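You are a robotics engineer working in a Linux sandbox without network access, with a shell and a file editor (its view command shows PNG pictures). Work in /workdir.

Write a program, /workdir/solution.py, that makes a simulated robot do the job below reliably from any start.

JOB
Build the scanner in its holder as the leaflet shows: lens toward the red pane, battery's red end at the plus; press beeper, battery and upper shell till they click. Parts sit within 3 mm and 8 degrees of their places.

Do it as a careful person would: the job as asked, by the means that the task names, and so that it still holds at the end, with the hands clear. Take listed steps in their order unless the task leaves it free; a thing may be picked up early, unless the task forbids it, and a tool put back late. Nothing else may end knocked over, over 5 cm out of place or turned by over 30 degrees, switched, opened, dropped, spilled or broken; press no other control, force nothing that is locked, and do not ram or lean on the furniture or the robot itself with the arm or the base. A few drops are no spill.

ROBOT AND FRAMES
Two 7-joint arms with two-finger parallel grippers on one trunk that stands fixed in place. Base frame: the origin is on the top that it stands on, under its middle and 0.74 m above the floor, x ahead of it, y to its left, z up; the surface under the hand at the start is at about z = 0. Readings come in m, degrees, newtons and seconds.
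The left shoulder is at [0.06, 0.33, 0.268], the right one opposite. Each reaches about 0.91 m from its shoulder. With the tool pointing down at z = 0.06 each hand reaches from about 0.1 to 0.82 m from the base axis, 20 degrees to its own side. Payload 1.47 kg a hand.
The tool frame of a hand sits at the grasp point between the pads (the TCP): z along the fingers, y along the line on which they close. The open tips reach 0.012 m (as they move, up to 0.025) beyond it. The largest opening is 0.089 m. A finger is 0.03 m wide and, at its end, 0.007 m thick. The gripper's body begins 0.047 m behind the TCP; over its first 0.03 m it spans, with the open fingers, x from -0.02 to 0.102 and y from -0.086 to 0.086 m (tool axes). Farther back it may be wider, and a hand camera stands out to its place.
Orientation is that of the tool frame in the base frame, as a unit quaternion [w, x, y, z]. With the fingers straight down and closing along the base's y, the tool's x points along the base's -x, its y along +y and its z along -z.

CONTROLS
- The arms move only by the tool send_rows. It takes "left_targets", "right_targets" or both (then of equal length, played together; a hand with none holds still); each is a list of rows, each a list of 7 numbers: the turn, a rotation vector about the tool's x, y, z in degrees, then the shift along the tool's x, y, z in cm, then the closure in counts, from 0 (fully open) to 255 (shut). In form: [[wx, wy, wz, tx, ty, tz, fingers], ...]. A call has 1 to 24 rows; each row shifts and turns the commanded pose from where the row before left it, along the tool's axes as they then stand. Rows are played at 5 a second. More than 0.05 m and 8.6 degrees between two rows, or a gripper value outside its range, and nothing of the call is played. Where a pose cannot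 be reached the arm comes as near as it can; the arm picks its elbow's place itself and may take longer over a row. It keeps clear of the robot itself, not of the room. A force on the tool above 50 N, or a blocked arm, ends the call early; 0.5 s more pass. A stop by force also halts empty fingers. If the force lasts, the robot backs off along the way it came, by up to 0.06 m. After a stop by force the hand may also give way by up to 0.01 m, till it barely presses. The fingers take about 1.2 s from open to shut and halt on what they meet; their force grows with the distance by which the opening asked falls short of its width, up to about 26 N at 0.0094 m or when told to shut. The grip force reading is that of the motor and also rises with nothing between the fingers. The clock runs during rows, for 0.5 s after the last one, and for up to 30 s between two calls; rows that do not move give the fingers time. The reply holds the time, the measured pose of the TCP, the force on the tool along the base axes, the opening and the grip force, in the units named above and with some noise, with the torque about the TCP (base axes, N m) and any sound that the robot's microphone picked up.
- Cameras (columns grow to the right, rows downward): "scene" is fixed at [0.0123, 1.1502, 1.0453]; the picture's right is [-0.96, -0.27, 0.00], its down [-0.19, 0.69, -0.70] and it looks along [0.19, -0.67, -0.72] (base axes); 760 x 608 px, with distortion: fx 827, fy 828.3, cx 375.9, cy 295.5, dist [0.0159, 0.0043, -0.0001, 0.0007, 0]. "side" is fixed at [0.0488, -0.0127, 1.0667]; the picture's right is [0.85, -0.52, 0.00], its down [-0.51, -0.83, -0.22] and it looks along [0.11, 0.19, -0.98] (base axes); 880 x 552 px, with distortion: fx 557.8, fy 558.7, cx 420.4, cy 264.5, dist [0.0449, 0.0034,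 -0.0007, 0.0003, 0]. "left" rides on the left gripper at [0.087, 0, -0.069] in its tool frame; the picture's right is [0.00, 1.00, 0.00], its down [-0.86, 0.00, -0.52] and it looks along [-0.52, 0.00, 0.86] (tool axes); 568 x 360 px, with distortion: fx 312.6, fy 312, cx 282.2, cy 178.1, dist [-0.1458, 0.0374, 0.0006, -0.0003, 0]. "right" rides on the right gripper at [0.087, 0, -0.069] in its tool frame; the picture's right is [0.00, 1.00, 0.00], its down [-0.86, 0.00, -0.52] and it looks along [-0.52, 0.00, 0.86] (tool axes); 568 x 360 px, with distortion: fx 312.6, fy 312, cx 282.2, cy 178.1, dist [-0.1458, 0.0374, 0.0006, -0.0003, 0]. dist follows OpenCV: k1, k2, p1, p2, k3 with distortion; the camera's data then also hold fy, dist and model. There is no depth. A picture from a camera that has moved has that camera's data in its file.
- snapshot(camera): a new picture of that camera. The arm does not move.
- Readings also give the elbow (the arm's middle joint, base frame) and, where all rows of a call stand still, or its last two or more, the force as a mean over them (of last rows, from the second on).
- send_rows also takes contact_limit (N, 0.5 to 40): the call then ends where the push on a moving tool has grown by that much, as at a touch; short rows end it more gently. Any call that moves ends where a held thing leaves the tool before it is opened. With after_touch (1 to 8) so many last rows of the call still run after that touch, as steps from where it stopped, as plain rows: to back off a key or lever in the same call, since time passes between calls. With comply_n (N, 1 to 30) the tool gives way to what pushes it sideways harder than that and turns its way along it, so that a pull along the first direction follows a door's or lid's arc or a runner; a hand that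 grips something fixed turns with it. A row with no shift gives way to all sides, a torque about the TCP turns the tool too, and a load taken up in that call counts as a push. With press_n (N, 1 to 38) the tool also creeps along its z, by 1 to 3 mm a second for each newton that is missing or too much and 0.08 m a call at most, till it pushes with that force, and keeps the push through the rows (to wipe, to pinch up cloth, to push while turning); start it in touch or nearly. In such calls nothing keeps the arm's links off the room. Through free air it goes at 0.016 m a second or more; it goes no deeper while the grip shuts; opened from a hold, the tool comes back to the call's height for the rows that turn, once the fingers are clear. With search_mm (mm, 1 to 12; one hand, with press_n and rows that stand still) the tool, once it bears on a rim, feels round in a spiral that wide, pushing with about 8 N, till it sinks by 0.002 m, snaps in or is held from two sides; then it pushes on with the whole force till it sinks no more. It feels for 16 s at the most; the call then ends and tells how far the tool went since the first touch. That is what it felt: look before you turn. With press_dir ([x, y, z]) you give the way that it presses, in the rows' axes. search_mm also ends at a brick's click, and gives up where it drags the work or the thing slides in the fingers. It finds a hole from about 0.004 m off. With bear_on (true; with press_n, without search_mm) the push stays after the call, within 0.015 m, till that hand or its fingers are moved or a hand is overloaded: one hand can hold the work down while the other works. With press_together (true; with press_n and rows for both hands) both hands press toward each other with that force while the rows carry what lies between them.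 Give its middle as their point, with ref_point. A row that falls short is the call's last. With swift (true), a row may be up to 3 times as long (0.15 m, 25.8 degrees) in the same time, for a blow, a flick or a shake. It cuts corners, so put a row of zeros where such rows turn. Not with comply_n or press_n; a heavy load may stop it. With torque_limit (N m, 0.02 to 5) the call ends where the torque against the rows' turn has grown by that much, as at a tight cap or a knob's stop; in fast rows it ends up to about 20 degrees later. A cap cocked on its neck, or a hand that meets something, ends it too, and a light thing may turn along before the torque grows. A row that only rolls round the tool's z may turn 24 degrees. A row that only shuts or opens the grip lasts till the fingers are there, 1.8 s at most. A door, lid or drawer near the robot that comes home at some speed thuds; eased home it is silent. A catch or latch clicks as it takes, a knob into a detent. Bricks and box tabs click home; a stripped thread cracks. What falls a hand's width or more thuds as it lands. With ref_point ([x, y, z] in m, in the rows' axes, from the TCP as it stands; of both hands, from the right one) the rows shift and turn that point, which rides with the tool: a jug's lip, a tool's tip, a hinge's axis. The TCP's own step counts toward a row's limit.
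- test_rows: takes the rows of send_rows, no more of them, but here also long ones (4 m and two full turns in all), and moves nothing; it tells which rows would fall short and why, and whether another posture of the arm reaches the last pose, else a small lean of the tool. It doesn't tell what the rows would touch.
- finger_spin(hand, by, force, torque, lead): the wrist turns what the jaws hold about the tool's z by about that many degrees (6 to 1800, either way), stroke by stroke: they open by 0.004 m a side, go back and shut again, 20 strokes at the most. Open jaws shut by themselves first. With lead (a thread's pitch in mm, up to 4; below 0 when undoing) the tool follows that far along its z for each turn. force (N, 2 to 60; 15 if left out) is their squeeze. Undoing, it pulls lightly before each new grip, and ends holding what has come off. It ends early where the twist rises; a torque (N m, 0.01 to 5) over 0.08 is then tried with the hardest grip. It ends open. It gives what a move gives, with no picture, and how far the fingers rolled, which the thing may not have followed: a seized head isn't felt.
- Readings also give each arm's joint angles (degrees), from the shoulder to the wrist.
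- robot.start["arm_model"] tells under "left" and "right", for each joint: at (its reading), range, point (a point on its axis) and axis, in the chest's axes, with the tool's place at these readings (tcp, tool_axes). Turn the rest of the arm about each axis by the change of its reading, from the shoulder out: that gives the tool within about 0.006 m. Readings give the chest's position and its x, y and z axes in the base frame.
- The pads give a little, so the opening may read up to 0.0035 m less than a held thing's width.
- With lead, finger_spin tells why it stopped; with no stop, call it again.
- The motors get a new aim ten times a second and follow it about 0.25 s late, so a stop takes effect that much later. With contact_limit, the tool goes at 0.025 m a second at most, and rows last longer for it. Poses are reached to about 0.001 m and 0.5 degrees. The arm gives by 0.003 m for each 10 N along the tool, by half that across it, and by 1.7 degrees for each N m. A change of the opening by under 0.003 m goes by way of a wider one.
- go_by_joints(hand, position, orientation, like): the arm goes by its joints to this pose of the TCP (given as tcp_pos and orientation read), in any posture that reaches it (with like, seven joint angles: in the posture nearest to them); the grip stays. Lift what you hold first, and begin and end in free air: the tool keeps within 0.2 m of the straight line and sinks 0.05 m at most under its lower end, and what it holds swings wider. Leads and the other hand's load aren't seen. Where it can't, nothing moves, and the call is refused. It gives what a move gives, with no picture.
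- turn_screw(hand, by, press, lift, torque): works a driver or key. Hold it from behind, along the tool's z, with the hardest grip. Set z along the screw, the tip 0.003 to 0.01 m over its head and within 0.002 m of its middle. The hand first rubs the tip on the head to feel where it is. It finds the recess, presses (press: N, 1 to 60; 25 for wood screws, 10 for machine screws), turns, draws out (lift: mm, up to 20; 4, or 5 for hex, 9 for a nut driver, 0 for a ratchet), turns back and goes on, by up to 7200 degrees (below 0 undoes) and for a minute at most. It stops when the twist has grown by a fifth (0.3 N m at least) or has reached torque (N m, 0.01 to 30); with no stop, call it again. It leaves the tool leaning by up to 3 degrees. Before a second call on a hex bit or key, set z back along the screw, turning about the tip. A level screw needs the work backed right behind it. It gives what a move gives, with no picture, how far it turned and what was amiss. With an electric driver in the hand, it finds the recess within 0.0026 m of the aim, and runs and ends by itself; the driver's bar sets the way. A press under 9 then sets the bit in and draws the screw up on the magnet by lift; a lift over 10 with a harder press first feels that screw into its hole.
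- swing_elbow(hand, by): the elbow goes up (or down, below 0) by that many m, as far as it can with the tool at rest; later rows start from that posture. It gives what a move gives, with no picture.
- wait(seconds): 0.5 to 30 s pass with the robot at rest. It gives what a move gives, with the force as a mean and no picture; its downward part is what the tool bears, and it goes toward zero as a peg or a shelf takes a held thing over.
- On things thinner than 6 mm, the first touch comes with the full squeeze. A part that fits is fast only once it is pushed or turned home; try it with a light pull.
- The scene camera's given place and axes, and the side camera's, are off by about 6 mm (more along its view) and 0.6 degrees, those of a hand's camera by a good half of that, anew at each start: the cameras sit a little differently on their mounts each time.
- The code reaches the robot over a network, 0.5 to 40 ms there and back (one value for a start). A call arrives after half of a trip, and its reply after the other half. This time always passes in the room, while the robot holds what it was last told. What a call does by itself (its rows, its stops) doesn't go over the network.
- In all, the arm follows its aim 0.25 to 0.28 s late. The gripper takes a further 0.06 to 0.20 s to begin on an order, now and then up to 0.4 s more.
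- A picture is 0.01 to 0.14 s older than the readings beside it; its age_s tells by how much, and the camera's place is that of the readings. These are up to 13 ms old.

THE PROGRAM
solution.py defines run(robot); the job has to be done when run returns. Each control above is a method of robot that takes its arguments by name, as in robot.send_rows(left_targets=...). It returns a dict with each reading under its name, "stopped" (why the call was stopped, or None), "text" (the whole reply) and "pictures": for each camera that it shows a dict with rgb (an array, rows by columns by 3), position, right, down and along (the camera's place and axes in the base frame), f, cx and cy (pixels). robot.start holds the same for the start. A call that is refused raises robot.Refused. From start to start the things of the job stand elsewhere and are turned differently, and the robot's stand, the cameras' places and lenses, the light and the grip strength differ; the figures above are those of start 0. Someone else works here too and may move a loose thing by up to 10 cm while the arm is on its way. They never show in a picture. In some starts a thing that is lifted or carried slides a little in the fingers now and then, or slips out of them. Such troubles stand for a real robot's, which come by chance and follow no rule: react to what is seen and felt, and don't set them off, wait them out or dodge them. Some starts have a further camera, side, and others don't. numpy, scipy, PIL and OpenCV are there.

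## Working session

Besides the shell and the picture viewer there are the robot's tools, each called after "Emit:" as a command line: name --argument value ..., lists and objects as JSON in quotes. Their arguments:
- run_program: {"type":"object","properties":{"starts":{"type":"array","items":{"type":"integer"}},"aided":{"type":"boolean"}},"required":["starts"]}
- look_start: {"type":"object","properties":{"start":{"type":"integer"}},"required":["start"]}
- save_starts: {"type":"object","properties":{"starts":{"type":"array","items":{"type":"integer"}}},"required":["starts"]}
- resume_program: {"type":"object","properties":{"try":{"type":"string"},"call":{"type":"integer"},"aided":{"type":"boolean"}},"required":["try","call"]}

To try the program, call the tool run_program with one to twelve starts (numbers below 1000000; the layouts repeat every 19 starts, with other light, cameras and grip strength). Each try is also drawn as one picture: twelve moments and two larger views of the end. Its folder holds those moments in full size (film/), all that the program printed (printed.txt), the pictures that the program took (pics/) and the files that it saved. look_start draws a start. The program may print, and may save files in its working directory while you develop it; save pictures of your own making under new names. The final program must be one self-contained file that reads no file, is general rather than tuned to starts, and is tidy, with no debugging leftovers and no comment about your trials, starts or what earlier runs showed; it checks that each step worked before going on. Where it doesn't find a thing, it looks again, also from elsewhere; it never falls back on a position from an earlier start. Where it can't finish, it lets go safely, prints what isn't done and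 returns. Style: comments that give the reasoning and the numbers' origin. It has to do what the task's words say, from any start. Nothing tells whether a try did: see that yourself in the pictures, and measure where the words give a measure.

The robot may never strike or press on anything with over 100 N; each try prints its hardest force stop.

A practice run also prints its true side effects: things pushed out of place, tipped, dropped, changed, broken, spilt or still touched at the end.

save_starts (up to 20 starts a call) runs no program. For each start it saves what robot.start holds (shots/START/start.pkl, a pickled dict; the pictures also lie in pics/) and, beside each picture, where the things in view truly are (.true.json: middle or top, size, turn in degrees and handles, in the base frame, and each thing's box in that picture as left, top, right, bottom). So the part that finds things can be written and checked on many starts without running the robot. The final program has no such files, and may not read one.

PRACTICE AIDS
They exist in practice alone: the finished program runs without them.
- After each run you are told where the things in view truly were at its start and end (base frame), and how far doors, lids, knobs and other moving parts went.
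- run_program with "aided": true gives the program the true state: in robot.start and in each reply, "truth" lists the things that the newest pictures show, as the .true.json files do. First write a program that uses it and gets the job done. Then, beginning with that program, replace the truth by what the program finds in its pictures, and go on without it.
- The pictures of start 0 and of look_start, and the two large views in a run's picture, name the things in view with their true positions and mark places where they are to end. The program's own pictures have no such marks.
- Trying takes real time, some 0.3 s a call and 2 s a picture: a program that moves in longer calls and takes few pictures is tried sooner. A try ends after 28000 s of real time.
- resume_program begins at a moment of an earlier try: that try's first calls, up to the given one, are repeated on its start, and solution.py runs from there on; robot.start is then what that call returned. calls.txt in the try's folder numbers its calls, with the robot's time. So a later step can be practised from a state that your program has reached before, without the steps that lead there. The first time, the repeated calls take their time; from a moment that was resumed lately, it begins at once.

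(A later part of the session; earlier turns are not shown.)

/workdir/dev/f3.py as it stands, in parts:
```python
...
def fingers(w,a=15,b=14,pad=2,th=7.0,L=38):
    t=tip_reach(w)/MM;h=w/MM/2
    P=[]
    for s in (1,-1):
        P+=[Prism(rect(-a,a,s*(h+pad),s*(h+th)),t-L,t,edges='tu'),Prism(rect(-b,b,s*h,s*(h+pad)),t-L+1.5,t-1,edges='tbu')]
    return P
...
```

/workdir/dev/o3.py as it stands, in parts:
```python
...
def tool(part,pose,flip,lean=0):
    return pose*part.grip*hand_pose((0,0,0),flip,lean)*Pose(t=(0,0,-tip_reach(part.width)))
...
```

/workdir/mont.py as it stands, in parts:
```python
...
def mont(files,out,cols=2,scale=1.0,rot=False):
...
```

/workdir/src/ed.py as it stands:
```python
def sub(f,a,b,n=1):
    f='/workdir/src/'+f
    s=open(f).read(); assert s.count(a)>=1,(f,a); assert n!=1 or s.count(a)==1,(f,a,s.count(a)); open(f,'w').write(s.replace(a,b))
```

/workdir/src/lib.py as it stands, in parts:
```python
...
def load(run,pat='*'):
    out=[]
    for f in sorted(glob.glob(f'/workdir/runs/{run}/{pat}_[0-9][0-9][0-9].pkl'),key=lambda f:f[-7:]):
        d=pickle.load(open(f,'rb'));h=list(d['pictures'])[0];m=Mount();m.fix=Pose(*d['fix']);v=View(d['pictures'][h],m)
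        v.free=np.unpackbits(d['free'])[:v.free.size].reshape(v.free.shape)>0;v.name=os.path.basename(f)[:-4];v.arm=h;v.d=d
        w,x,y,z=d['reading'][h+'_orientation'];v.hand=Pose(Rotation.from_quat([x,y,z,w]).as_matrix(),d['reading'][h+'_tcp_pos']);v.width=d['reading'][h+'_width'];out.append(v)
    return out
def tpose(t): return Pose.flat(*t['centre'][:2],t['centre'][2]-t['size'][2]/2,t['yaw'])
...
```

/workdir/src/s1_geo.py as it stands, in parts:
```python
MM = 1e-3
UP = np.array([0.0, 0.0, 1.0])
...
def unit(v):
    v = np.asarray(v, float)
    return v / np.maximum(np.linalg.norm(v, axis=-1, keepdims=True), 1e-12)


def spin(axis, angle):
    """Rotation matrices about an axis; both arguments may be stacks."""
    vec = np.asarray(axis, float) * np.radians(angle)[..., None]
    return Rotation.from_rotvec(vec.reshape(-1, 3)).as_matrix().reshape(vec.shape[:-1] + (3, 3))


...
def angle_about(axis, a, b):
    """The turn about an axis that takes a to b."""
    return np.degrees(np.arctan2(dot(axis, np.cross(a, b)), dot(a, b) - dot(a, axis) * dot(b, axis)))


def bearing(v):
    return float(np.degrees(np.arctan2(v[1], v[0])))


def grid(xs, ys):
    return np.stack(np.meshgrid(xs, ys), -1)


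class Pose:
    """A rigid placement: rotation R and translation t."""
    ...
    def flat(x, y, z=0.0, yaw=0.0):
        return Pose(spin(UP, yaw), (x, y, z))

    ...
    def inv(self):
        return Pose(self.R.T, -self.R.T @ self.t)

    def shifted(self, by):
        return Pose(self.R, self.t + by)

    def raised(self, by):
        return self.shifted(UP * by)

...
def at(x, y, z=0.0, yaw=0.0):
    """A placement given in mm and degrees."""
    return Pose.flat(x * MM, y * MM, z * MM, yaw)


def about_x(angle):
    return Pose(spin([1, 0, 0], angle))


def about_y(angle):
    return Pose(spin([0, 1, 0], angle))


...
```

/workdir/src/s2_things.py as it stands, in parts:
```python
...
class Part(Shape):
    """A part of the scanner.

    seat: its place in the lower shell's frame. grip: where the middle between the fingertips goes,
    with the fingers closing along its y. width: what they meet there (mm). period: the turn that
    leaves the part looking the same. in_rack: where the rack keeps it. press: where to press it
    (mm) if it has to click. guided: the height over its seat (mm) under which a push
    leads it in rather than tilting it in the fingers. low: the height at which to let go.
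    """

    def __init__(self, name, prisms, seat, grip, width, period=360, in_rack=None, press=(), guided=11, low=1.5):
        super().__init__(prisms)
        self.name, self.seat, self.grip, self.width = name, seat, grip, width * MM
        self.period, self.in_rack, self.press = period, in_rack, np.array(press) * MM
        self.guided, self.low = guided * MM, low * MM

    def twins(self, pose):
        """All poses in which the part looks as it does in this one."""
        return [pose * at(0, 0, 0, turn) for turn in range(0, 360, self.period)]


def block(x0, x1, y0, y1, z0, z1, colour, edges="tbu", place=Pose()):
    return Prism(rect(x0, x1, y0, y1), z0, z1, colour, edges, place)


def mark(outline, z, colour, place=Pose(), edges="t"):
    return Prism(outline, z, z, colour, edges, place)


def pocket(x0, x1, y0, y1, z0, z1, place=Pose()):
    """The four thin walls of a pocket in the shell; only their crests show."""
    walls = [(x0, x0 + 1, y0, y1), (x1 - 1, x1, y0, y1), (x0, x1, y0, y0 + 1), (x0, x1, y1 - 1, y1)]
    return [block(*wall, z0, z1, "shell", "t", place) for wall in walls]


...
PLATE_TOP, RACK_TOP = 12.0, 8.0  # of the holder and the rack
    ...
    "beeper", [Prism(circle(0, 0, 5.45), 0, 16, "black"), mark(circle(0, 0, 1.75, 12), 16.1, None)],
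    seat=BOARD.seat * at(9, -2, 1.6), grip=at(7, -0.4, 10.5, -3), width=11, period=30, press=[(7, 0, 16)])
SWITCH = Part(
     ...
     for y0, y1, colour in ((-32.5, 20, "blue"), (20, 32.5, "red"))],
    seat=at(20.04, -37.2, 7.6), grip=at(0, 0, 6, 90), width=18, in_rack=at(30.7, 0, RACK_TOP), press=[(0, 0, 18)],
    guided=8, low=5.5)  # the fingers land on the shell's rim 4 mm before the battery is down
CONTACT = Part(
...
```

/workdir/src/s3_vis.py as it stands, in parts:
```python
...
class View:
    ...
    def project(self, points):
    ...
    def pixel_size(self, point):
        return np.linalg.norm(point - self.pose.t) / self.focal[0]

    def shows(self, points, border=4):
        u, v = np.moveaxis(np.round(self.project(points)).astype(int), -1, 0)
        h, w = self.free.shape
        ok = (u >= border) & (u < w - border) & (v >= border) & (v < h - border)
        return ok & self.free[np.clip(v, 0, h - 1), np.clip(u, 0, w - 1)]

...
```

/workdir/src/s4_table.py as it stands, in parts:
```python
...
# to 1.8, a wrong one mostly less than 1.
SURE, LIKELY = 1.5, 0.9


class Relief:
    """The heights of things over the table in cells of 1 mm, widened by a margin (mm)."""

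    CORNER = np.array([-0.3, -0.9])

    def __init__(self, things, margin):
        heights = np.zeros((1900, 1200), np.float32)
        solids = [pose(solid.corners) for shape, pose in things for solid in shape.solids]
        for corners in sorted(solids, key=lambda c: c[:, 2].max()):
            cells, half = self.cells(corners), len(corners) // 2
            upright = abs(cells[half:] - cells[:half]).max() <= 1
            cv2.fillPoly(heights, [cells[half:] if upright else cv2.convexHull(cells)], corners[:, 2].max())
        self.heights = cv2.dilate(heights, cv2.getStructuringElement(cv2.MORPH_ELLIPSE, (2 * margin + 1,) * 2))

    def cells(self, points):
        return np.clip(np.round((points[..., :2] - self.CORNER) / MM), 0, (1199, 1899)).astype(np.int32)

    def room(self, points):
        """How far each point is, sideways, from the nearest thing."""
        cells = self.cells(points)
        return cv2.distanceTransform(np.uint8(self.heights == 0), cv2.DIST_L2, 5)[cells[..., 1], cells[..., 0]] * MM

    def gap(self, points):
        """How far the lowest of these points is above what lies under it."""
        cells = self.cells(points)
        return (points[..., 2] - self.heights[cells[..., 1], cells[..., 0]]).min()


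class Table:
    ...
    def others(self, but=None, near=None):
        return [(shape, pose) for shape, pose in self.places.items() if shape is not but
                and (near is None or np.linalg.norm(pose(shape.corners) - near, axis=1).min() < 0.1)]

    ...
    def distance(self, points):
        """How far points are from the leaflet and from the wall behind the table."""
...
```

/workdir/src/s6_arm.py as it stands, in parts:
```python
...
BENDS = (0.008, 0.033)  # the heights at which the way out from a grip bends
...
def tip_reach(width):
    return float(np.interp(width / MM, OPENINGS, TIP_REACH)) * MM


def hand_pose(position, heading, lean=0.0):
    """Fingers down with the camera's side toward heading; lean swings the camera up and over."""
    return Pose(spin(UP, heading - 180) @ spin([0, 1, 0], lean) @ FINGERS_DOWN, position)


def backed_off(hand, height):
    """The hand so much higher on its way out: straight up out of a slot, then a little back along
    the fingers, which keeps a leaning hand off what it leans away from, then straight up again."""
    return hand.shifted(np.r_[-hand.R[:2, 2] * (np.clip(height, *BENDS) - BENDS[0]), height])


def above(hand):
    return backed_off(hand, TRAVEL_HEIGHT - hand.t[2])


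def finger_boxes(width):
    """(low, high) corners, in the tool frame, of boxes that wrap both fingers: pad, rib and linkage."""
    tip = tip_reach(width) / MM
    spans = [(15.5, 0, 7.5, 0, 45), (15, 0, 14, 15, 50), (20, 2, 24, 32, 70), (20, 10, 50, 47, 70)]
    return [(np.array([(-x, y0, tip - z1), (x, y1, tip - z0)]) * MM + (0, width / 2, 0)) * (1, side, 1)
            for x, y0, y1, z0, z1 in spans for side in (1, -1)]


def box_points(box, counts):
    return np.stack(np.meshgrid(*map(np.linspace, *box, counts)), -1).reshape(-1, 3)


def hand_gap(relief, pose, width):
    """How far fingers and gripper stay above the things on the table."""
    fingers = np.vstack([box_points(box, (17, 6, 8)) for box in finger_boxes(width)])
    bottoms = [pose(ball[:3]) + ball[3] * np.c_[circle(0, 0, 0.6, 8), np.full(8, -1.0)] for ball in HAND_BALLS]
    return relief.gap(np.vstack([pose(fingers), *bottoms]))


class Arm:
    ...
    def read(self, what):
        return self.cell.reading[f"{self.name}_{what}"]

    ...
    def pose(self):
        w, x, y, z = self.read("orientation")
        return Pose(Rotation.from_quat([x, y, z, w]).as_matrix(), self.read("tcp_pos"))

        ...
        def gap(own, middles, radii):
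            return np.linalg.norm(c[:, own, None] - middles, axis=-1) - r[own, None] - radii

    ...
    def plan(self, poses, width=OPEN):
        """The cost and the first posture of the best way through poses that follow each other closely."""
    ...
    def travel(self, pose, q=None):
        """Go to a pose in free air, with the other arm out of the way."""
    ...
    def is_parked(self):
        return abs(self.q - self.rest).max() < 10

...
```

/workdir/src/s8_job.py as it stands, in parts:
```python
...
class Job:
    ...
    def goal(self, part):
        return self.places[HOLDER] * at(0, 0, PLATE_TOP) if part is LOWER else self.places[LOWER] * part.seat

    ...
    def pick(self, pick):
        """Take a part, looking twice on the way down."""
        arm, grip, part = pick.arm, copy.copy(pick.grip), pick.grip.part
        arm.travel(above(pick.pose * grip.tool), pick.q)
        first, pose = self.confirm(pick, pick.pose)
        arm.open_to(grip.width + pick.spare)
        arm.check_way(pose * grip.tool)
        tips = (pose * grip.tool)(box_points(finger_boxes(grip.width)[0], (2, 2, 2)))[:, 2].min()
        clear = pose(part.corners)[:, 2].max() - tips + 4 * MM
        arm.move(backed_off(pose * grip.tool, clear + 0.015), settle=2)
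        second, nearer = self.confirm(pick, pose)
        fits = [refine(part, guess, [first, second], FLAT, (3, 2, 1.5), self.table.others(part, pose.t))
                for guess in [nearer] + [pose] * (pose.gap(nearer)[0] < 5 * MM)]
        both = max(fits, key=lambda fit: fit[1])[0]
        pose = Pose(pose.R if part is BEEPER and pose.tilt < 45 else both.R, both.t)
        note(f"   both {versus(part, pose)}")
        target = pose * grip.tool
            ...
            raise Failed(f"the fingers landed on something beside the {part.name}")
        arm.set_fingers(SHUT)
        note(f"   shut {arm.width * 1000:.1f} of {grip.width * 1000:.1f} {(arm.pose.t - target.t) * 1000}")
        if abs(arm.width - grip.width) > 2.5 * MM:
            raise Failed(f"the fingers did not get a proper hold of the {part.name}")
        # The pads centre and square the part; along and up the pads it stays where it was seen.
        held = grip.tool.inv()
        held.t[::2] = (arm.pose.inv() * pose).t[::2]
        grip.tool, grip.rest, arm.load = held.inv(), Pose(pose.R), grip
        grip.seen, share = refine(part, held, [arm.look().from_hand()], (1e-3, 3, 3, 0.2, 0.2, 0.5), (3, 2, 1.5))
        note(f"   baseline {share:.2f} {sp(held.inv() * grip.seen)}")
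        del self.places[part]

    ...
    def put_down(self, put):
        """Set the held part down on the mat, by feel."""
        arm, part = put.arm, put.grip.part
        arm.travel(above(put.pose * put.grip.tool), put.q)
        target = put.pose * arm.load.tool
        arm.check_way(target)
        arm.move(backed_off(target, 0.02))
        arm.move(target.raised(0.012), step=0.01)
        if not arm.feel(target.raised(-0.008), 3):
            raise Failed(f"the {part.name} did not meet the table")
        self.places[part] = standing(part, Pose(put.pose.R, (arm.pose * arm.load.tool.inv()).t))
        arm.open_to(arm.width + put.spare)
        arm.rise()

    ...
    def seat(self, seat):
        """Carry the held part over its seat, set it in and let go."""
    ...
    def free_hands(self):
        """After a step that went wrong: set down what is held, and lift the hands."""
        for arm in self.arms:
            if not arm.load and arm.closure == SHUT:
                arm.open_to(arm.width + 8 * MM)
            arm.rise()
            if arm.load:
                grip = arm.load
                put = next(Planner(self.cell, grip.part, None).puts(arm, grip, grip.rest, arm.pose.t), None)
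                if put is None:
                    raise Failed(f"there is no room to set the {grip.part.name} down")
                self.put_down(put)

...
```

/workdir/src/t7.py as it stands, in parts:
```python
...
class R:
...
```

```bash
cd /workdir/src; cat > t12.py <<'E'
exec(open('lib.py').read())
ims=[]
for run,name,nums in (('025_start31','white trigger switch',(58,59,61,62)),('025_start34','black beeper',(62,63,68,69)),('025_start32','scan engine',(25,26,29,31))):
    for v in load(run):
        if int(v.name[-3:]) in nums:
            c=v.project(np.array(v.d['truth'][name]['centre']));print(v.name,v.d['truth'][name],np.linalg.norm(v.pose.t-v.d['truth'][name]['centre']))
            im=cv2.getRectSubPix((255*(v.rgb[...,::-1]/255.)**0.7).astype(np.uint8),(90,90),tuple(map(float,c)))
            ims.append(cv2.resize(im,None,fx=4,fy=4,interpolation=cv2.INTER_CUBIC))
mont(ims,'/tmp/a.png',4)
E
python3 t12.py | cut -c1-330
```

```text
triggerswitch_058 {'name': 'white trigger switch', 'centre': [0.237, -0.064, 0.005], 'size': [0.009, 0.014, 0.021], 'yaw': -14.0, 'tilt': 90, 'foot_top_z': [0.0, 0.009]} 0.23319329200772765
triggerswitch_059 {'name': 'white trigger switch', 'centre': [0.237, -0.064, 0.005], 'size': [0.009, 0.014, 0.021], 'yaw': -14.0, 'tilt': 90, 'foot_top_z': [0.0, 0.009]} 0.32183914246461226
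triggerswitch_061 {'name': 'white trigger switch', 'centre': [0.237, -0.064, 0.005], 'size': [0.009, 0.014, 0.021], 'yaw': -14.0, 'tilt': 90, 'foot_top_z': [0.0, 0.009]} 0.21079722480933424
triggerswitch_062 {'name': 'white trigger switch', 'centre': [0.237, -0.064, 0.005], 'size': [0.009, 0.014, 0.021], 'yaw': -14.0, 'tilt': 90, 'foot_top_z': [0.0, 0.009]} 0.21055802838336674
beeper_062 {'name': 'black beeper', 'centre': [0.418, -0.136, 0.005], 'size': [0.011, 0.011, 0.016], 'yaw': -161.0, 'tilt': 90, 'foot_top_z': [-0.002, 0.013]} 0.2142088248920043
beeper_063 {'name': 'black beeper', 'centre': [0.418, -0.136, 0.005], 'size': [0.011, 0.011, 0.016], 'yaw': -161.0, 'tilt': 90, 'foot_top_z': [-0.002, 0.013]} 0.15828770221796987
beeper_068 {'name': 'black beeper', 'centre': [0.413, -0.138, 0.005], 'size': [0.011, 0.011, 0.016], 'yaw': -160.0, 'tilt': 90, 'foot_top_z': [-0.001, 0.012]} 0.307410887373101
beeper_069 {'name': 'black beeper', 'centre': [0.413, -0.138, 0.005], 'size': [0.011, 0.011, 0.016], 'yaw': -160.0, 'tilt': 90, 'foot_top_z': [-0.001, 0.012]} 0.30736790633031985
scanengine_025 {'name': 'scan engine', 'centre': [0.319, 0.028, 0.036], 'size': [0.021, 0.022, 0.022], 'yaw': -120.0, 'tilt': 116, 'foot_top_z': [0.019, 0.053]} 0.2826301279121223
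scanengine_026 {'name': 'scan engine', 'centre': [0.319, 0.028, 0.036], 'size': [0.021, 0.022, 0.022], 'yaw': -120.0, 'tilt': 116, 'foot_top_z': [0.019, 0.053]} 0.2976930615376136
scanengine_029 {'name': 'scan engine', 'centre': [0.319, 0.028, 0.036], 'size': [0.021, 0.022, 0.022], 'yaw': -120.0, 'tilt': 116, 'foot_top_z': [0.019, 0.053]} 0.4980538051097862
scanengine_031 {'name': 'scan engine', 'centre': [0.319, 0.028, 0.036], 'size': [0.021, 0.022, 0.022], 'yaw': -120.0, 'tilt': 116, 'foot_top_z': [0.019, 0.053]} 0.5280978726196534
```

View /tmp/a.png

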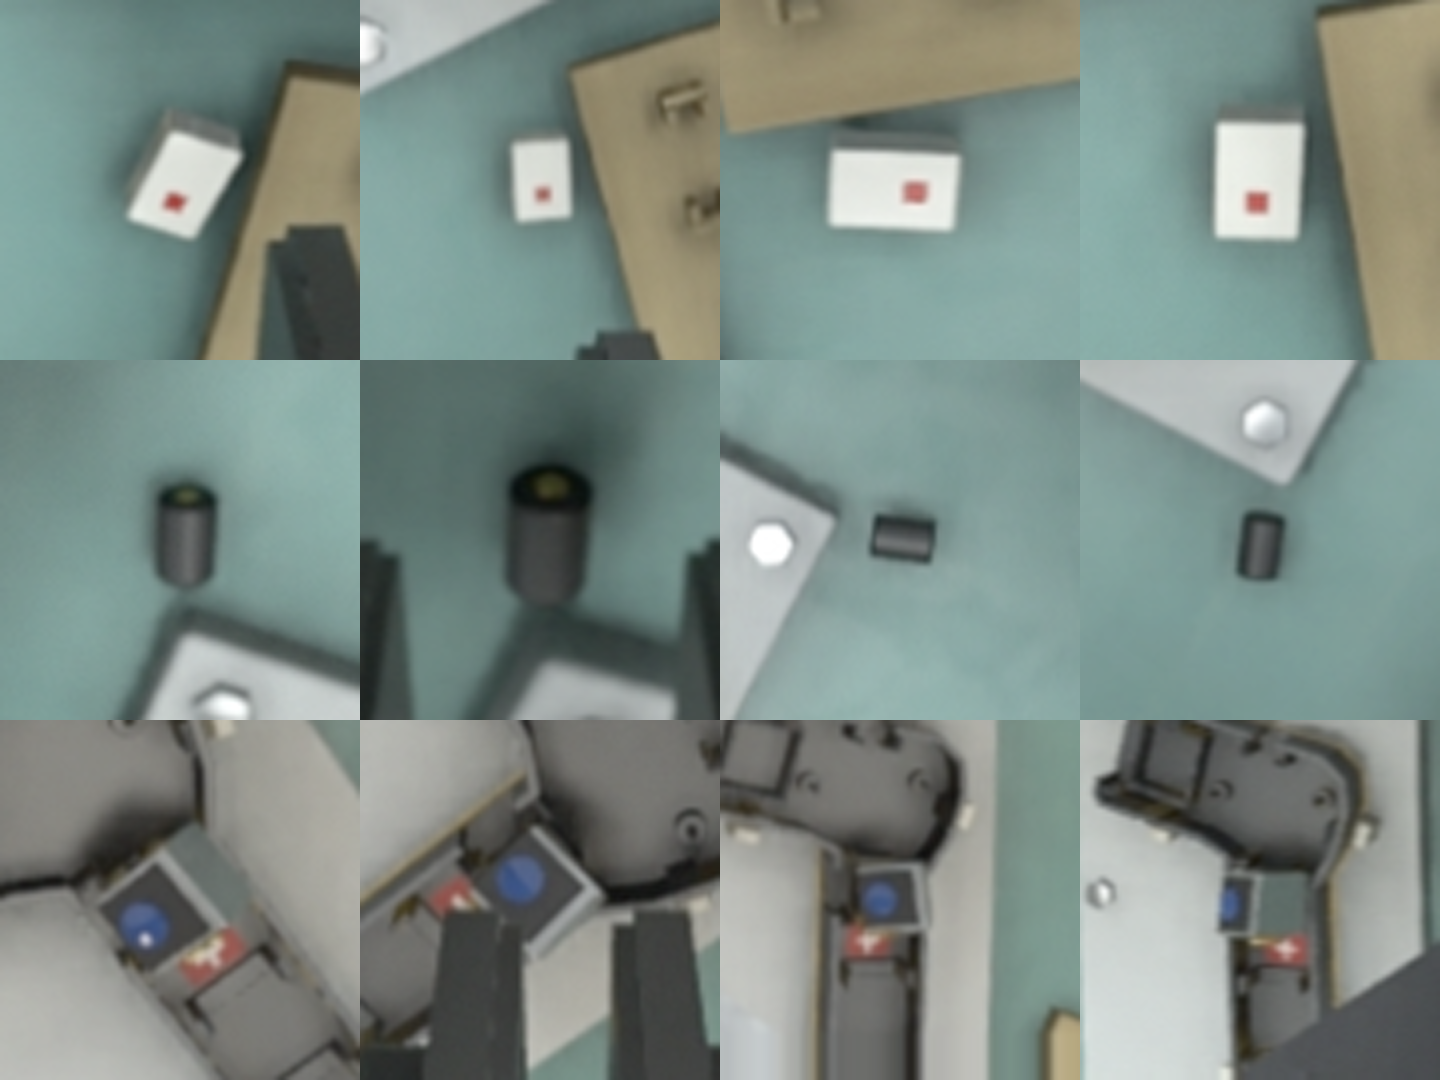

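```bash
cd /workdir/src; cat > t12.py <<'E'
exec(open('lib.py').read())
ims=[];name=sys.argv[1];pat=sys.argv[2];half=float(sys.argv[3])
for run in sys.argv[4:]:
    for v in load(run,pat):
        t=v.d['truth'].get(name)
        if t is None: continue
        c=np.array(t['centre']);d=np.linalg.norm(v.pose.t-c)
        if d>0.19 or not v.shows(c[None])[0] and 0: continue
        e=tpose(t).inv()(v.pose.t)
        uv=v.project(c);n=int(half/v.pixel_size(c)/1000)
        if not(0<uv[0]<568 and 0<uv[1]<360): continue
        im=cv2.getRectSubPix((255*(v.rgb[...,::-1]/255.)**0.7).astype(np.uint8),(2*n,2*n),tuple(map(float,uv)))
        im=cv2.resize(im,(220,220),interpolation=cv2.INTER_CUBIC)
        cv2.putText(im,f"{run[-2:]}/{v.name[-3:]} az{bearing(e):.0f} t{t['tilt']}",(3,14),0,0.45,(0,255,255),1);ims.append(im)
mont(ims[:35],'/tmp/a.png',7)
E
python3 t12.py 'white trigger switch' 'triggerswitch' 22 024_start19 024_start20 025_start33 025_start35 025_start31
```

```text
(no output)
```

View /tmp/a.png

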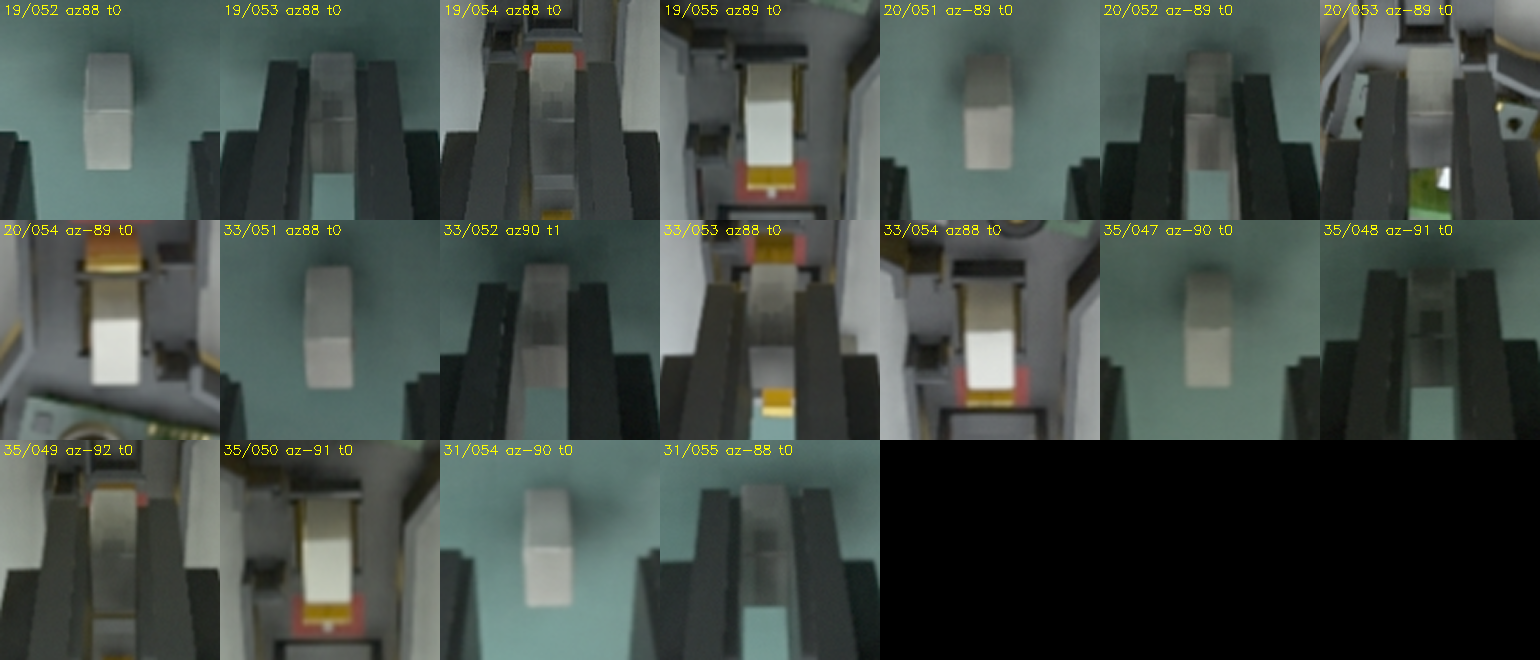

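```bash
cd /workdir/src; cat > t13.py <<'E'
exec(open('lib.py').read())
name=sys.argv[1];half=float(sys.argv[2]);azs=[float(a) for a in sys.argv[3].split(',')];C=[]
for run in sys.argv[4:]:
    for v in load(run):
        t=v.d['truth'].get(name)
        if t is None or t['tilt']>5: continue
        c=np.array(t['centre']);d=np.linalg.norm(v.pose.t-c)
        if d>0.4 or not v.shows(c[None],15)[0] or (c-v.pose.t)@v.pose.R[:,2]<0.5*d: continue
        e=tpose(t).inv()(v.pose.t);uv=v.project(c);n=int(half/v.pixel_size(c)/1000)
        im=cv2.getRectSubPix((255*(v.rgb[...,::-1]/255.)**0.7).astype(np.uint8),(2*n,2*n),tuple(map(float,uv)))
        im=cv2.resize(im,(200,200),interpolation=cv2.INTER_CUBIC)
        cv2.putText(im,f"{run[-2:]}/{v.name[-3:]} az{bearing(e):.0f} z{c[2]*1000:.0f}",(3,14),0,0.45,(0,255,255),1);C.append((e/d/d/d,im))
ims=[]
for a in azs:
    C.sort(key=lambda c:-c[0]@(np.cos(np.radians(a)),np.sin(np.radians(a)),0));ims+=[c[1] for c in C[:7]]
mont(ims,'/tmp/a.png',7)
E
python3 t13.py 'white trigger switch' 22 0,180 024_start19 024_start20 025_start33 025_start35 025_start31 025_start34; ls /workdir/dev /workdir/pics | head -60
```

```text
/workdir/dev:
arm0.py
arm1.py
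ba2.py
core.py
e1.py
e2.py
e3.py
e4.py
e5.py
e6.py
f1.py
f2.py
f3.py
find0.py
h1.pk
h2.pk
hdr.py
holders.pk
job1.py
k003L.npy
kin.py
kin0.py
m1.py
m10.py
m2.py
m3.py
m4.py
m5.py
m6.py
m7.py
m8.py
m9.py
meas.py
mk.sh
mv.py
o1.py
o2.py
o3.py
o4.py
o5.py
o6.py
o7.py
p1.py
p2.py
parts0.py
r003.pk
show.py
vis0.py
x1.py
x2.py
x3.py
x4.py
x5.py
x6.py
xlib.py

/workdir/pics:
```

View /tmp/a.png

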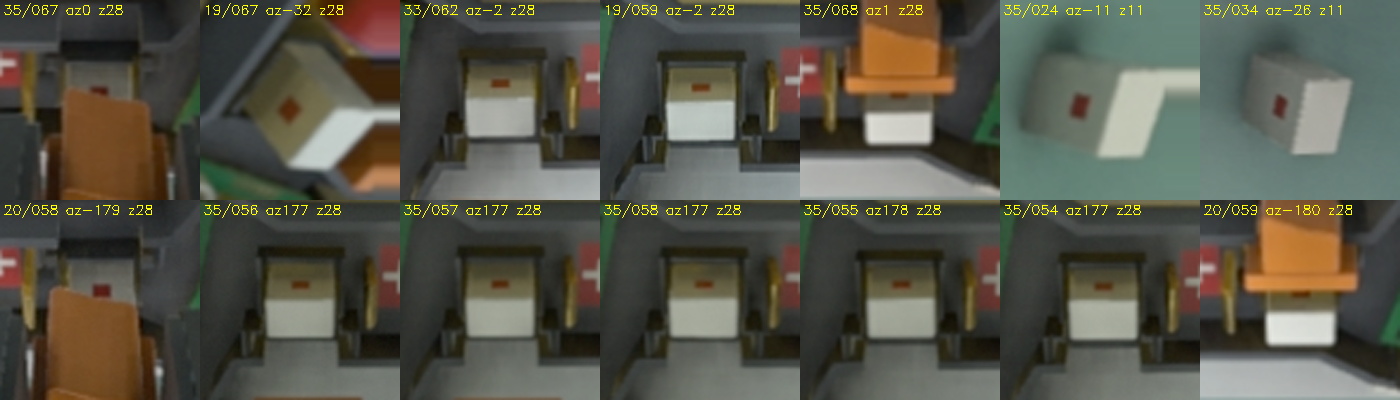

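```bash
cd /workdir/src; cp -r /workdir/src /workdir/dev/src_v1; cat > e1.py <<'E'
from ed import sub
sub('s2_things.py','''    with the fingers closing along its y. width: what they meet there (mm). period: the turn that
    leaves the part looking the same. in_rack: where the rack keeps it. press: where to press it
    (mm) if it has to click. guided: the height over its seat (mm) under which a push
    leads it in rather than tilting it in the fingers. low: the height at which to let go.
    """

    def __init__(self, name, prisms, seat, grip, width, period=360, in_rack=None, press=(), guided=11, low=1.5):
        super().__init__(prisms)
        self.name, self.seat, self.grip, self.width = name, seat, grip, width * MM
        self.period, self.in_rack, self.press = period, in_rack, np.array(press) * MM
        self.guided, self.low = guided * MM, low * MM

    def twins(self, pose):
        """All poses in which the part looks as it does in this one."""
        return [pose * at(0, 0, 0, turn) for turn in range(0, 360, self.period)]
''','''    with the fingers closing along its y. width: what they meet there (mm). period: the turn that
    leaves the part looking the same. axis: 1 or 2 if it is round about its y or z. in_rack: where
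    the rack keeps it. press: where to press it (mm) if it has to click. guided: the height over its
    seat (mm) under which a push leads it in rather than tilting it in the fingers. low: the height
    at which to let go.
    """

    def __init__(self, name, prisms, seat, grip, width, period=360, axis=None, in_rack=None, press=(),
                 guided=11, low=1.5):
        super().__init__(prisms)
        self.name, self.seat, self.grip, self.width = name, seat, grip, width * MM
        self.period, self.axis, self.in_rack, self.press = period, axis, in_rack, np.array(press) * MM
        self.guided, self.low = guided * MM, low * MM
        self.middle, self.size = (self.corners.min(0) + self.corners.max(0)) / 2, np.ptp(self.corners, axis=0)

    def turned(self, pose, R):
        """The pose after a turn about the part's middle, given in its own axes."""
        return pose * Pose(R, self.middle - R @ self.middle)

    def twins(self, pose):
        """All poses in which the part looks as it does in this one."""
        return [pose * at(0, 0, 0, turn) for turn in range(0, 360, self.period)]

    def unrolled(self, pose):
        """The same pose, with a round part rolled so that one of its cross axes is level."""
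        if self.axis is None or abs(pose.R[2, self.axis]) > 0.999:
            return pose
        axis, top = np.roll(np.eye(3), -self.axis, 0)[:2]
        return self.turned(pose, spin(axis, angle_about(axis, top, pose.R[2])))
''')
sub('s2_things.py','width=11, period=30, press=[(7, 0, 16)])','width=11, period=30, axis=2,\n    press=[(7, 0, 16)])')
sub('s2_things.py','''width=18, in_rack=at(30.7, 0, RACK_TOP), press=[(0, 0, 18)],
    guided=8, low=5.5)  # the fingers land on the shell's rim 4 mm before the battery is down''','''width=18, axis=1, in_rack=at(30.7, 0, RACK_TOP),
    press=[(0, 0, 18)], guided=8, low=5.5)  # the fingers land on the shell's rim 4 mm before the battery is down''')
sub('s4_table.py','''        """How far the lowest of these points is above what lies under it."""
        cells = self.cells(points)
        return (points[..., 2] - self.heights[cells[..., 1], cells[..., 0]]).min()''','''        """How far each point is above what lies under it."""
        cells = self.cells(points)
        return points[..., 2] - self.heights[cells[..., 1], cells[..., 0]]''')
sub('s6_arm.py','return relief.gap(np.vstack([pose(fingers), *bottoms]))','return relief.gap(np.vstack([pose(fingers), *bottoms])).min()')
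sub('s6_arm.py','''    """The hand so much higher on its way out: straight up out of a slot, then a little back along
    the fingers, which keeps a leaning hand off what it leans away from, then straight up again."""
    return hand.shifted(np.r_[-hand.R[:2, 2] * (np.clip(height, *BENDS) - BENDS[0]), height])
''','''    """The hand so much higher on its way out: up along the pads' faces out of a slot, then a little
    back along the fingers, which keeps a leaning hand off what it leans away from, then straight up."""
    y = hand.R[:, 1]
    slant = -y[:2] * y[2] / (1 - y[2] ** 2) * min(height, BENDS[0])
    return hand.shifted(np.r_[slant - hand.R[:2, 2] * (np.clip(height, *BENDS) - BENDS[0]), height])
''')
E
python3 e1.py
cat > s7_plan.py <<'E'


# -------------------------------------------------------------------------------------------------
# Choosing how to take a part

class Grip:
    """A way to hold a part: the tool's pose in the part's frame, the width between the pads, and
    the way up in which it can be set down."""

    def __init__(self, part, tool, width, rest=Pose()):
        self.part, self.tool, self.width, self.rest = part, tool, width, rest
        # Once the part is held: its pose in the tool frame as the camera sees it, and whether it has slid.
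        self.seen, self.slid = None, False


# One arm's way to a part: its pose, how much wider than it the fingers open, the posture above it.
Reach = namedtuple("Reach", "cost arm grip pose spare q")
SPARES = (16 * MM, 10 * MM, 5 * MM)
# With the fingertips on the table, the box opposite the camera touches it a little past the largest
# lean and the camera past the smallest. The two differ by 90 degrees, just enough to stand a part up.
LEANS = (0, 15, -15, 30, -25, 42, -35, 55)
TIP_GAP = 0.8 * MM  # that the fingertips keep from what lies under them


def seating_grips(part, lean):
    """The grips with which a part goes into its seat. Leaning fingers go less deep, to keep their
    lower corner off the shell's rim."""
    back = Pose(t=(0, 0, -tip_reach(part.width)))
    return [Grip(part, part.grip * hand_pose(UP * abs(angle) * 0.2 * MM, heading, angle) * back, part.width)
            for heading in (0, 180) for angle in {lean, -lean}]


def tipped(rest, axes):
    """The way up nearest to a rest in which a hand with these axes, in the part's frame, can let go."""
    x, _, z = (rest.R @ axes)[2]
    lean = np.degrees(np.arctan2(x, -z))
    return rest * Pose(spin(axes[:, 1], np.clip(lean, min(LEANS), max(LEANS)) - lean))


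class Planner:
    """Plans how one part gets from where it lies to its goal."""

    def __init__(self, cell, part, goal):
        self.arms, self.table, self.part, self.goal = cell.arms, cell.table, part, goal
        self.relief = Relief(self.table.others(part), margin=1)
        # Near an arm's own column the elbow cannot fold far enough unless the hand leans a little.
        self.seats = [seat._replace(cost=seat.cost + lean / 8) for lean in (0, 12) for grip in seating_grips(part, lean)
                      for arm in self.arms if goal for seat in self.reach(arm, grip, goal, 4 * MM)]

    @staticmethod
    def reach(arm, grip, pose, spare):
        hand = pose * grip.tool
        cost, q = arm.plan([above(hand)] + [backed_off(hand, h) for h in (*BENDS[::-1], 0)], grip.width + spare)
        return [] if q is None else [Reach(cost, arm, grip, pose, spare, q)]

    def is_free(self, hand, widths):
        """Whether the hand gets to this pose, with these openings, without touching other things."""
        return all(hand_gap(self.relief, backed_off(hand, height), width) > -0.3 * MM
                   for height in ((0, 0.018, BENDS[1]) if hand.tilt < 175 else (0,)) for width in widths)

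    def picks(self, arms, grip, pose):
        """The ways to come down on the part with this grip, with the fingers clear of its neighbours."""
        for spare in SPARES:
            if self.is_free(pose * grip.tool, (grip.width, grip.width + spare)):
                return [pick for arm in arms for pick in self.reach(arm, grip, pose, spare)]
        return []

    def direct(self, pose):
        """The best (pick, seat) with one arm and one grip, or None."""
        ways = [(pick, seat) for seat in self.seats if pose.tilt < 0.5 for twin in self.part.twins(pose)
                for pick in self.picks([seat.arm], seat.grip, twin)]
        # Changing arms costs time, and a narrow opening leaves less room for error.
        return min(ways, default=None,
                   key=lambda way: way[0].cost + way[1].cost + 0.3 * way[0].arm.is_parked() - 100 * way[0].spare)

    def pinches(self, pose, axes, rest):
        """(merit, grip) of the best grips with these tool axes: a central one, and one set off to
        each side. The merit is the length of the part's edges on a pad, in mm, less some penalties."""
        part, release = self.part, tipped(rest, axes)
        # A part rights itself from half the angle at which it would tip over, and stands a fall of
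        # about 1 mm for each 6 degrees of that angle.
        tipping = np.degrees(np.arctan2(*(part.size @ abs(np.c_[np.cross(rest.R[2], axes[:, 1]), rest.R[2]]))))
        if release.gap(rest)[1] > tipping / 2:
            return []
        points, centre = part.points @ axes, part.grip.t @ axes
        spots = grid(centre[0] + np.arange(-30, 31, 1.5) * MM, points[:, 2].min() + np.arange(1, 30) * MM)
        x, z = spots.reshape(-1, 2, 1).transpose(1, 0, 2)
        # Only the middle of a pad's width is counted on.
        spanned = (abs(points[:, 0] - x) < 17 * MM) & (points[:, 2] < z + 1.5 * MM)
        held = (abs(points[:, 0] - x) < 15 * MM) & (points[:, 2] < z)
        low, high = (side * np.where(spanned, side * points[:, 1], 1).min(1, keepdims=True) for side in (1, -1))
        touch = 1.2 * np.minimum((held & (points[:, 1] < low + 0.6 * MM)).sum(1),
                                 (held & (points[:, 1] > high - 0.6 * MM)).sum(1))
        x, z, low, high, touch = (a[(touch > 3) & (high - low < 0.06)[:, 0]] for a in (x, z, low, high, touch))

        def pads(spare):
            px, py, pz = box_points(np.array([(-15.5 * MM, 0, -0.016), (15.5 * MM, 0.0075 + spare / 2, 0)]), (11, 4, 3)).T
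            return np.hstack([np.dstack([x + px, y, z + pz]) for y in (high + py, low - py)]) @ axes.T

        # Where the fingers meet the table first, the part has to fall the rest of the way.
        fall = np.maximum(TIP_GAP - standing(part, release)(pads(0))[..., 2].min(1), 0) / MM
        merit = np.max([np.where(self.relief.gap(pose(pads(spare))).min(1) > TIP_GAP - 0.3 * MM, 500 * spare, -np.inf)
                        for spare in SPARES], 0)
        merit += np.where(fall < tipping / 6, np.minimum(touch, 25) - 1.5 * fall - release.gap(rest)[1] / 5, -np.inf)
        found = []
        for aside in (0, 9 * MM, -9 * MM) if np.isfinite(merit).any() else ():
            i = np.argmax(merit - (1500 if aside else 200) * abs(x[:, 0] - centre[0] - aside))
            width = high[i, 0] - low[i, 0]
            tcp = axes @ (x[i, 0], low[i, 0] + width / 2, z[i, 0] - tip_reach(width))
            if all(np.linalg.norm(tcp - grip.tool.t) > 4 * MM for _, grip in found):
                found.append((merit[i] - 400 * abs(aside), Grip(part, Pose(axes, tcp), width, rest)))
        return found

    def handles(self, pose, stage):
        """The picks, best first, after which the part can be set down in a rest of that stage."""
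        found = []
        for y in np.vstack([pose.R.T, -pose.R.T]):
            if abs(y[2]) > 0.65:
                continue
            z = unit(y * y[2] - UP)
            for lean in LEANS:
                axes = pose.R.T @ np.c_[np.cross(y, z), y, z] @ spin([0, 1, 0], lean)
                for merit, grip in (way for rest in RESTS[stage] if abs(rest.R[2] @ axes[:, 1]) < 0.1
                                    for way in self.pinches(pose, axes, rest)):
                    found += [(pick.cost + abs(lean) / 25 - merit / 5, pick) for pick in self.picks(self.arms, grip, pose)]
        return [pick for _, pick in sorted(found, key=lambda way: way[0])]

    def free_spots(self, near):
        """Spots on the mat with room round them for the part and the fingers, nearest first."""
        spots = np.dstack([grid(np.arange(0.17, 0.48, 0.03), np.arange(-0.36, 0.58, 0.03)), np.zeros((32, 11))])
        spots = spots.reshape(-1, 3)
        radius = np.linalg.norm(self.part.corners[:, :2], axis=1).max()
        room = np.minimum(self.relief.room(spots), self.table.distance(spots) - 0.05) - radius
        spots, room = spots[room > 0.02], room[room > 0.02]
        cost = np.linalg.norm(spots - near, axis=1) + 3 * np.maximum(0.05 - room, 0)
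        chosen = []
        for spot in spots[np.argsort(cost)]:
            if all(np.linalg.norm(spot - other) > 0.055 for other in chosen):
                chosen.append(spot)
        return chosen[:8]

    def puts(self, arm, grip, near):
        """Ways to set the gripped part down on free spots. Their poses are those in which it comes to
        rest, and their grips tell where the hand is against those when it lets go."""
        part, spare = self.part, SPARES[0]
        hand = standing(part, tipped(grip.rest, grip.tool.R)) * grip.tool
        hand = hand.raised(max(TIP_GAP - lowest_tip(hand, grip.width), 0))
        rest = standing(part, grip.rest)
        grip = Grip(part, rest.inv() * hand, grip.width)
        for spot in self.free_spots(near):
            poses = [Pose.flat(*spot, yaw) * rest for yaw in range(0, 360, 30)]
            found = [put for pose in poses if self.is_free(pose * grip.tool, [grip.width + spare])
                     for put in self.reach(arm, grip, pose, spare)]
            yield from sorted(found, key=lambda put: put.cost)[:6]

    def relay(self, pose):
        """A (pick, put) that leaves the part as near to upright as can be, and handy for the next
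        step. None if there is none."""
        for stage in range(len(RESTS)):
            for pick in self.handles(pose, stage)[:12]:
                for put in self.puts(pick.arm, pick.grip, (pose.t + 2 * self.goal.t) / 3):
                    if put.cost < 3 and self.is_handy(put.pose, stage):
                        return pick, put
        return None

    def is_handy(self, pose, stage):
        """Whether the part can be seated from there, or be brought a stage on, with reach to spare."""
        picks = self.handles(pose, stage - 1) if stage else self.direct(pose) or ()
        return any(pick.cost < 1 + stage / 2 for pick in picks[:1])
E
cat > e1.py <<'E'
from ed import sub
sub('s4_table.py','''class Relief:''','''# The ways a part can lie, by stages: upright, on its four sides, upside down.
RESTS = [[Pose()], [about_x(90), about_x(-90), about_y(90), about_y(-90)], [about_x(180)]]


def standing(shape, pose, level=0.0):
    """The pose moved up or down till the shape stands on that level."""
    return pose.raised(level - pose(shape.corners)[:, 2].min())


class Relief:''')
sub('s4_table.py','''SURE, LIKELY = 1.5, 0.9


''','''SURE, LIKELY = 1.5, 0.9
''')
sub('s6_arm.py','''def hand_gap(''','''def lowest_tip(hand, width):
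    return min(hand(box_points(box, (2, 2, 2)))[:, 2].min() for box in finger_boxes(width)[:2])


def hand_gap(''')
sub('s8_job.py','''        tips = (pose * grip.tool)(box_points(finger_boxes(grip.width)[0], (2, 2, 2)))[:, 2].min()
        clear = pose(part.corners)[:, 2].max() - tips + 4 * MM''','''        clear = pose(part.corners)[:, 2].max() - lowest_tip(pose * grip.tool, grip.width) + 4 * MM''')
sub('s8_job.py','grip.tool, grip.rest, arm.load = held.inv(), Pose(pose.R), grip','grip.tool, arm.load = held.inv(), grip')
sub('s8_job.py','''        arm.travel(above(put.pose * put.grip.tool), put.q)
        target = put.pose * arm.load.tool
''','''        target = put.pose * put.grip.tool
        arm.travel(above(target), put.q)
''')
sub('s8_job.py','.puts(arm, grip, grip.rest, arm.pose.t)','.puts(arm, grip, arm.pose.t)')
E
python3 e1.py; cat t7.py; cat t11.py
```

```text
from lib import *
import lib
from tr import truth
class R:
    Refused=KeyError
    def __init__(s,n): s.start=pickle.load(open(f'/workdir/shots/{n}/start.pkl','rb'))
os.chdir('/workdir');sys.path.append('/workdir/dev')
HOLD=pickle.load(open('/workdir/dev/holders.pk','rb'))
def setup(n):
    job=Job(R(n));T=truth(n);P=job.places
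    P[LEAFLET]=tpose(T['leaflet'])*at(0,-96.5);h=HOLD[n];P[HOLDER]=Pose.flat(*h.t[:2],0,h.yaw)
    for name,sh in SH.items():
        if sh is not LEAFLET: P[sh]=standing(sh,tpose(T[name]),.008 if getattr(sh,'in_rack',None) else 0)
    for a in job.arms: a.rest=a.q
    for a in job.arms: a.rest=a.plan([hand_pose((0.26, 0.53 * a.side, 0.25), 45 * a.side)])[1]
    return job
if __name__=='__main__':
  for n in map(int,sys.argv[1:]):
    job=setup(n);out=[];t0=time.time()
    for part in PARTS:
        pl=Planner(job.cell,part,job.goal(part));pose=job.places[part];w=pl.direct(pose)
        if w and w[0].cost+w[1].cost<1.2: pass
        elif w and w[0].cost<=2.5: out.append(f"{part.name[:3]} {w[0].arm.name[0]}{w[0].cost:.1f}/{w[1].cost:.1f}"+('*' if (w[0].pose*w[0].grip.tool).tilt<175 else '')+('' if w[0].spare>.015 else f' s{w[0].spare*1000:.0f}'))
        else:
            try:
                pick,put=pl.relay(pose);out.append(f"{part.name[:3]} RELAY[{len(pl.seats)}] {pick.arm.name[0]}{pick.cost:.1f} lean {180-(pick.pose*pick.grip.tool).tilt:.0f} w{pick.grip.width*1000:.0f} to {put.pose.t[0]:.2f},{put.pose.t[1]:.2f}")
            except TypeError: out.append(f"{part.name[:3]} FAIL[{len(pl.seats)}]")
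        job.places[part]=job.goal(part)
    print(n,f'{time.time()-t0:.0f}s',' | '.join(out),flush=True)
from t7 import *
# random placements: how often is there no plan
rng=np.random.default_rng(int(sys.argv[1]));bad=0;tot=0
for k in range(int(sys.argv[2])):
    n=int(rng.integers(19));job=setup(n);part=[ENGINE,BOARD,BEEPER,SWITCH,TRIGGER][k%5]
    for p in PARTS[:PARTS.index(part)]: job.places[p]=job.goal(p)
    rel=Relief(job.table.others(part),1)
    while True:
        x,y=rng.uniform(0.02,.2),rng.uniform(-.42,.42);pose=Pose.flat(x,y,0,rng.uniform(0,360))
        near=min(np.hypot(x-.06,abs(y)-.33),np.hypot(x,y)+.01)
        if rel.room(pose(part.corners)).min()>.004 and near<.13: break
    job.places[part]=pose;pl=Planner(job.cell,part,job.goal(part));w=pl.direct(pose) or pl.relay(pose);tot+=1
    if not w: bad+=1
    print('ok  ' if w else 'FAIL',n,part.name,sp(pose),f'near {near*1000:.0f}',flush=True)
```

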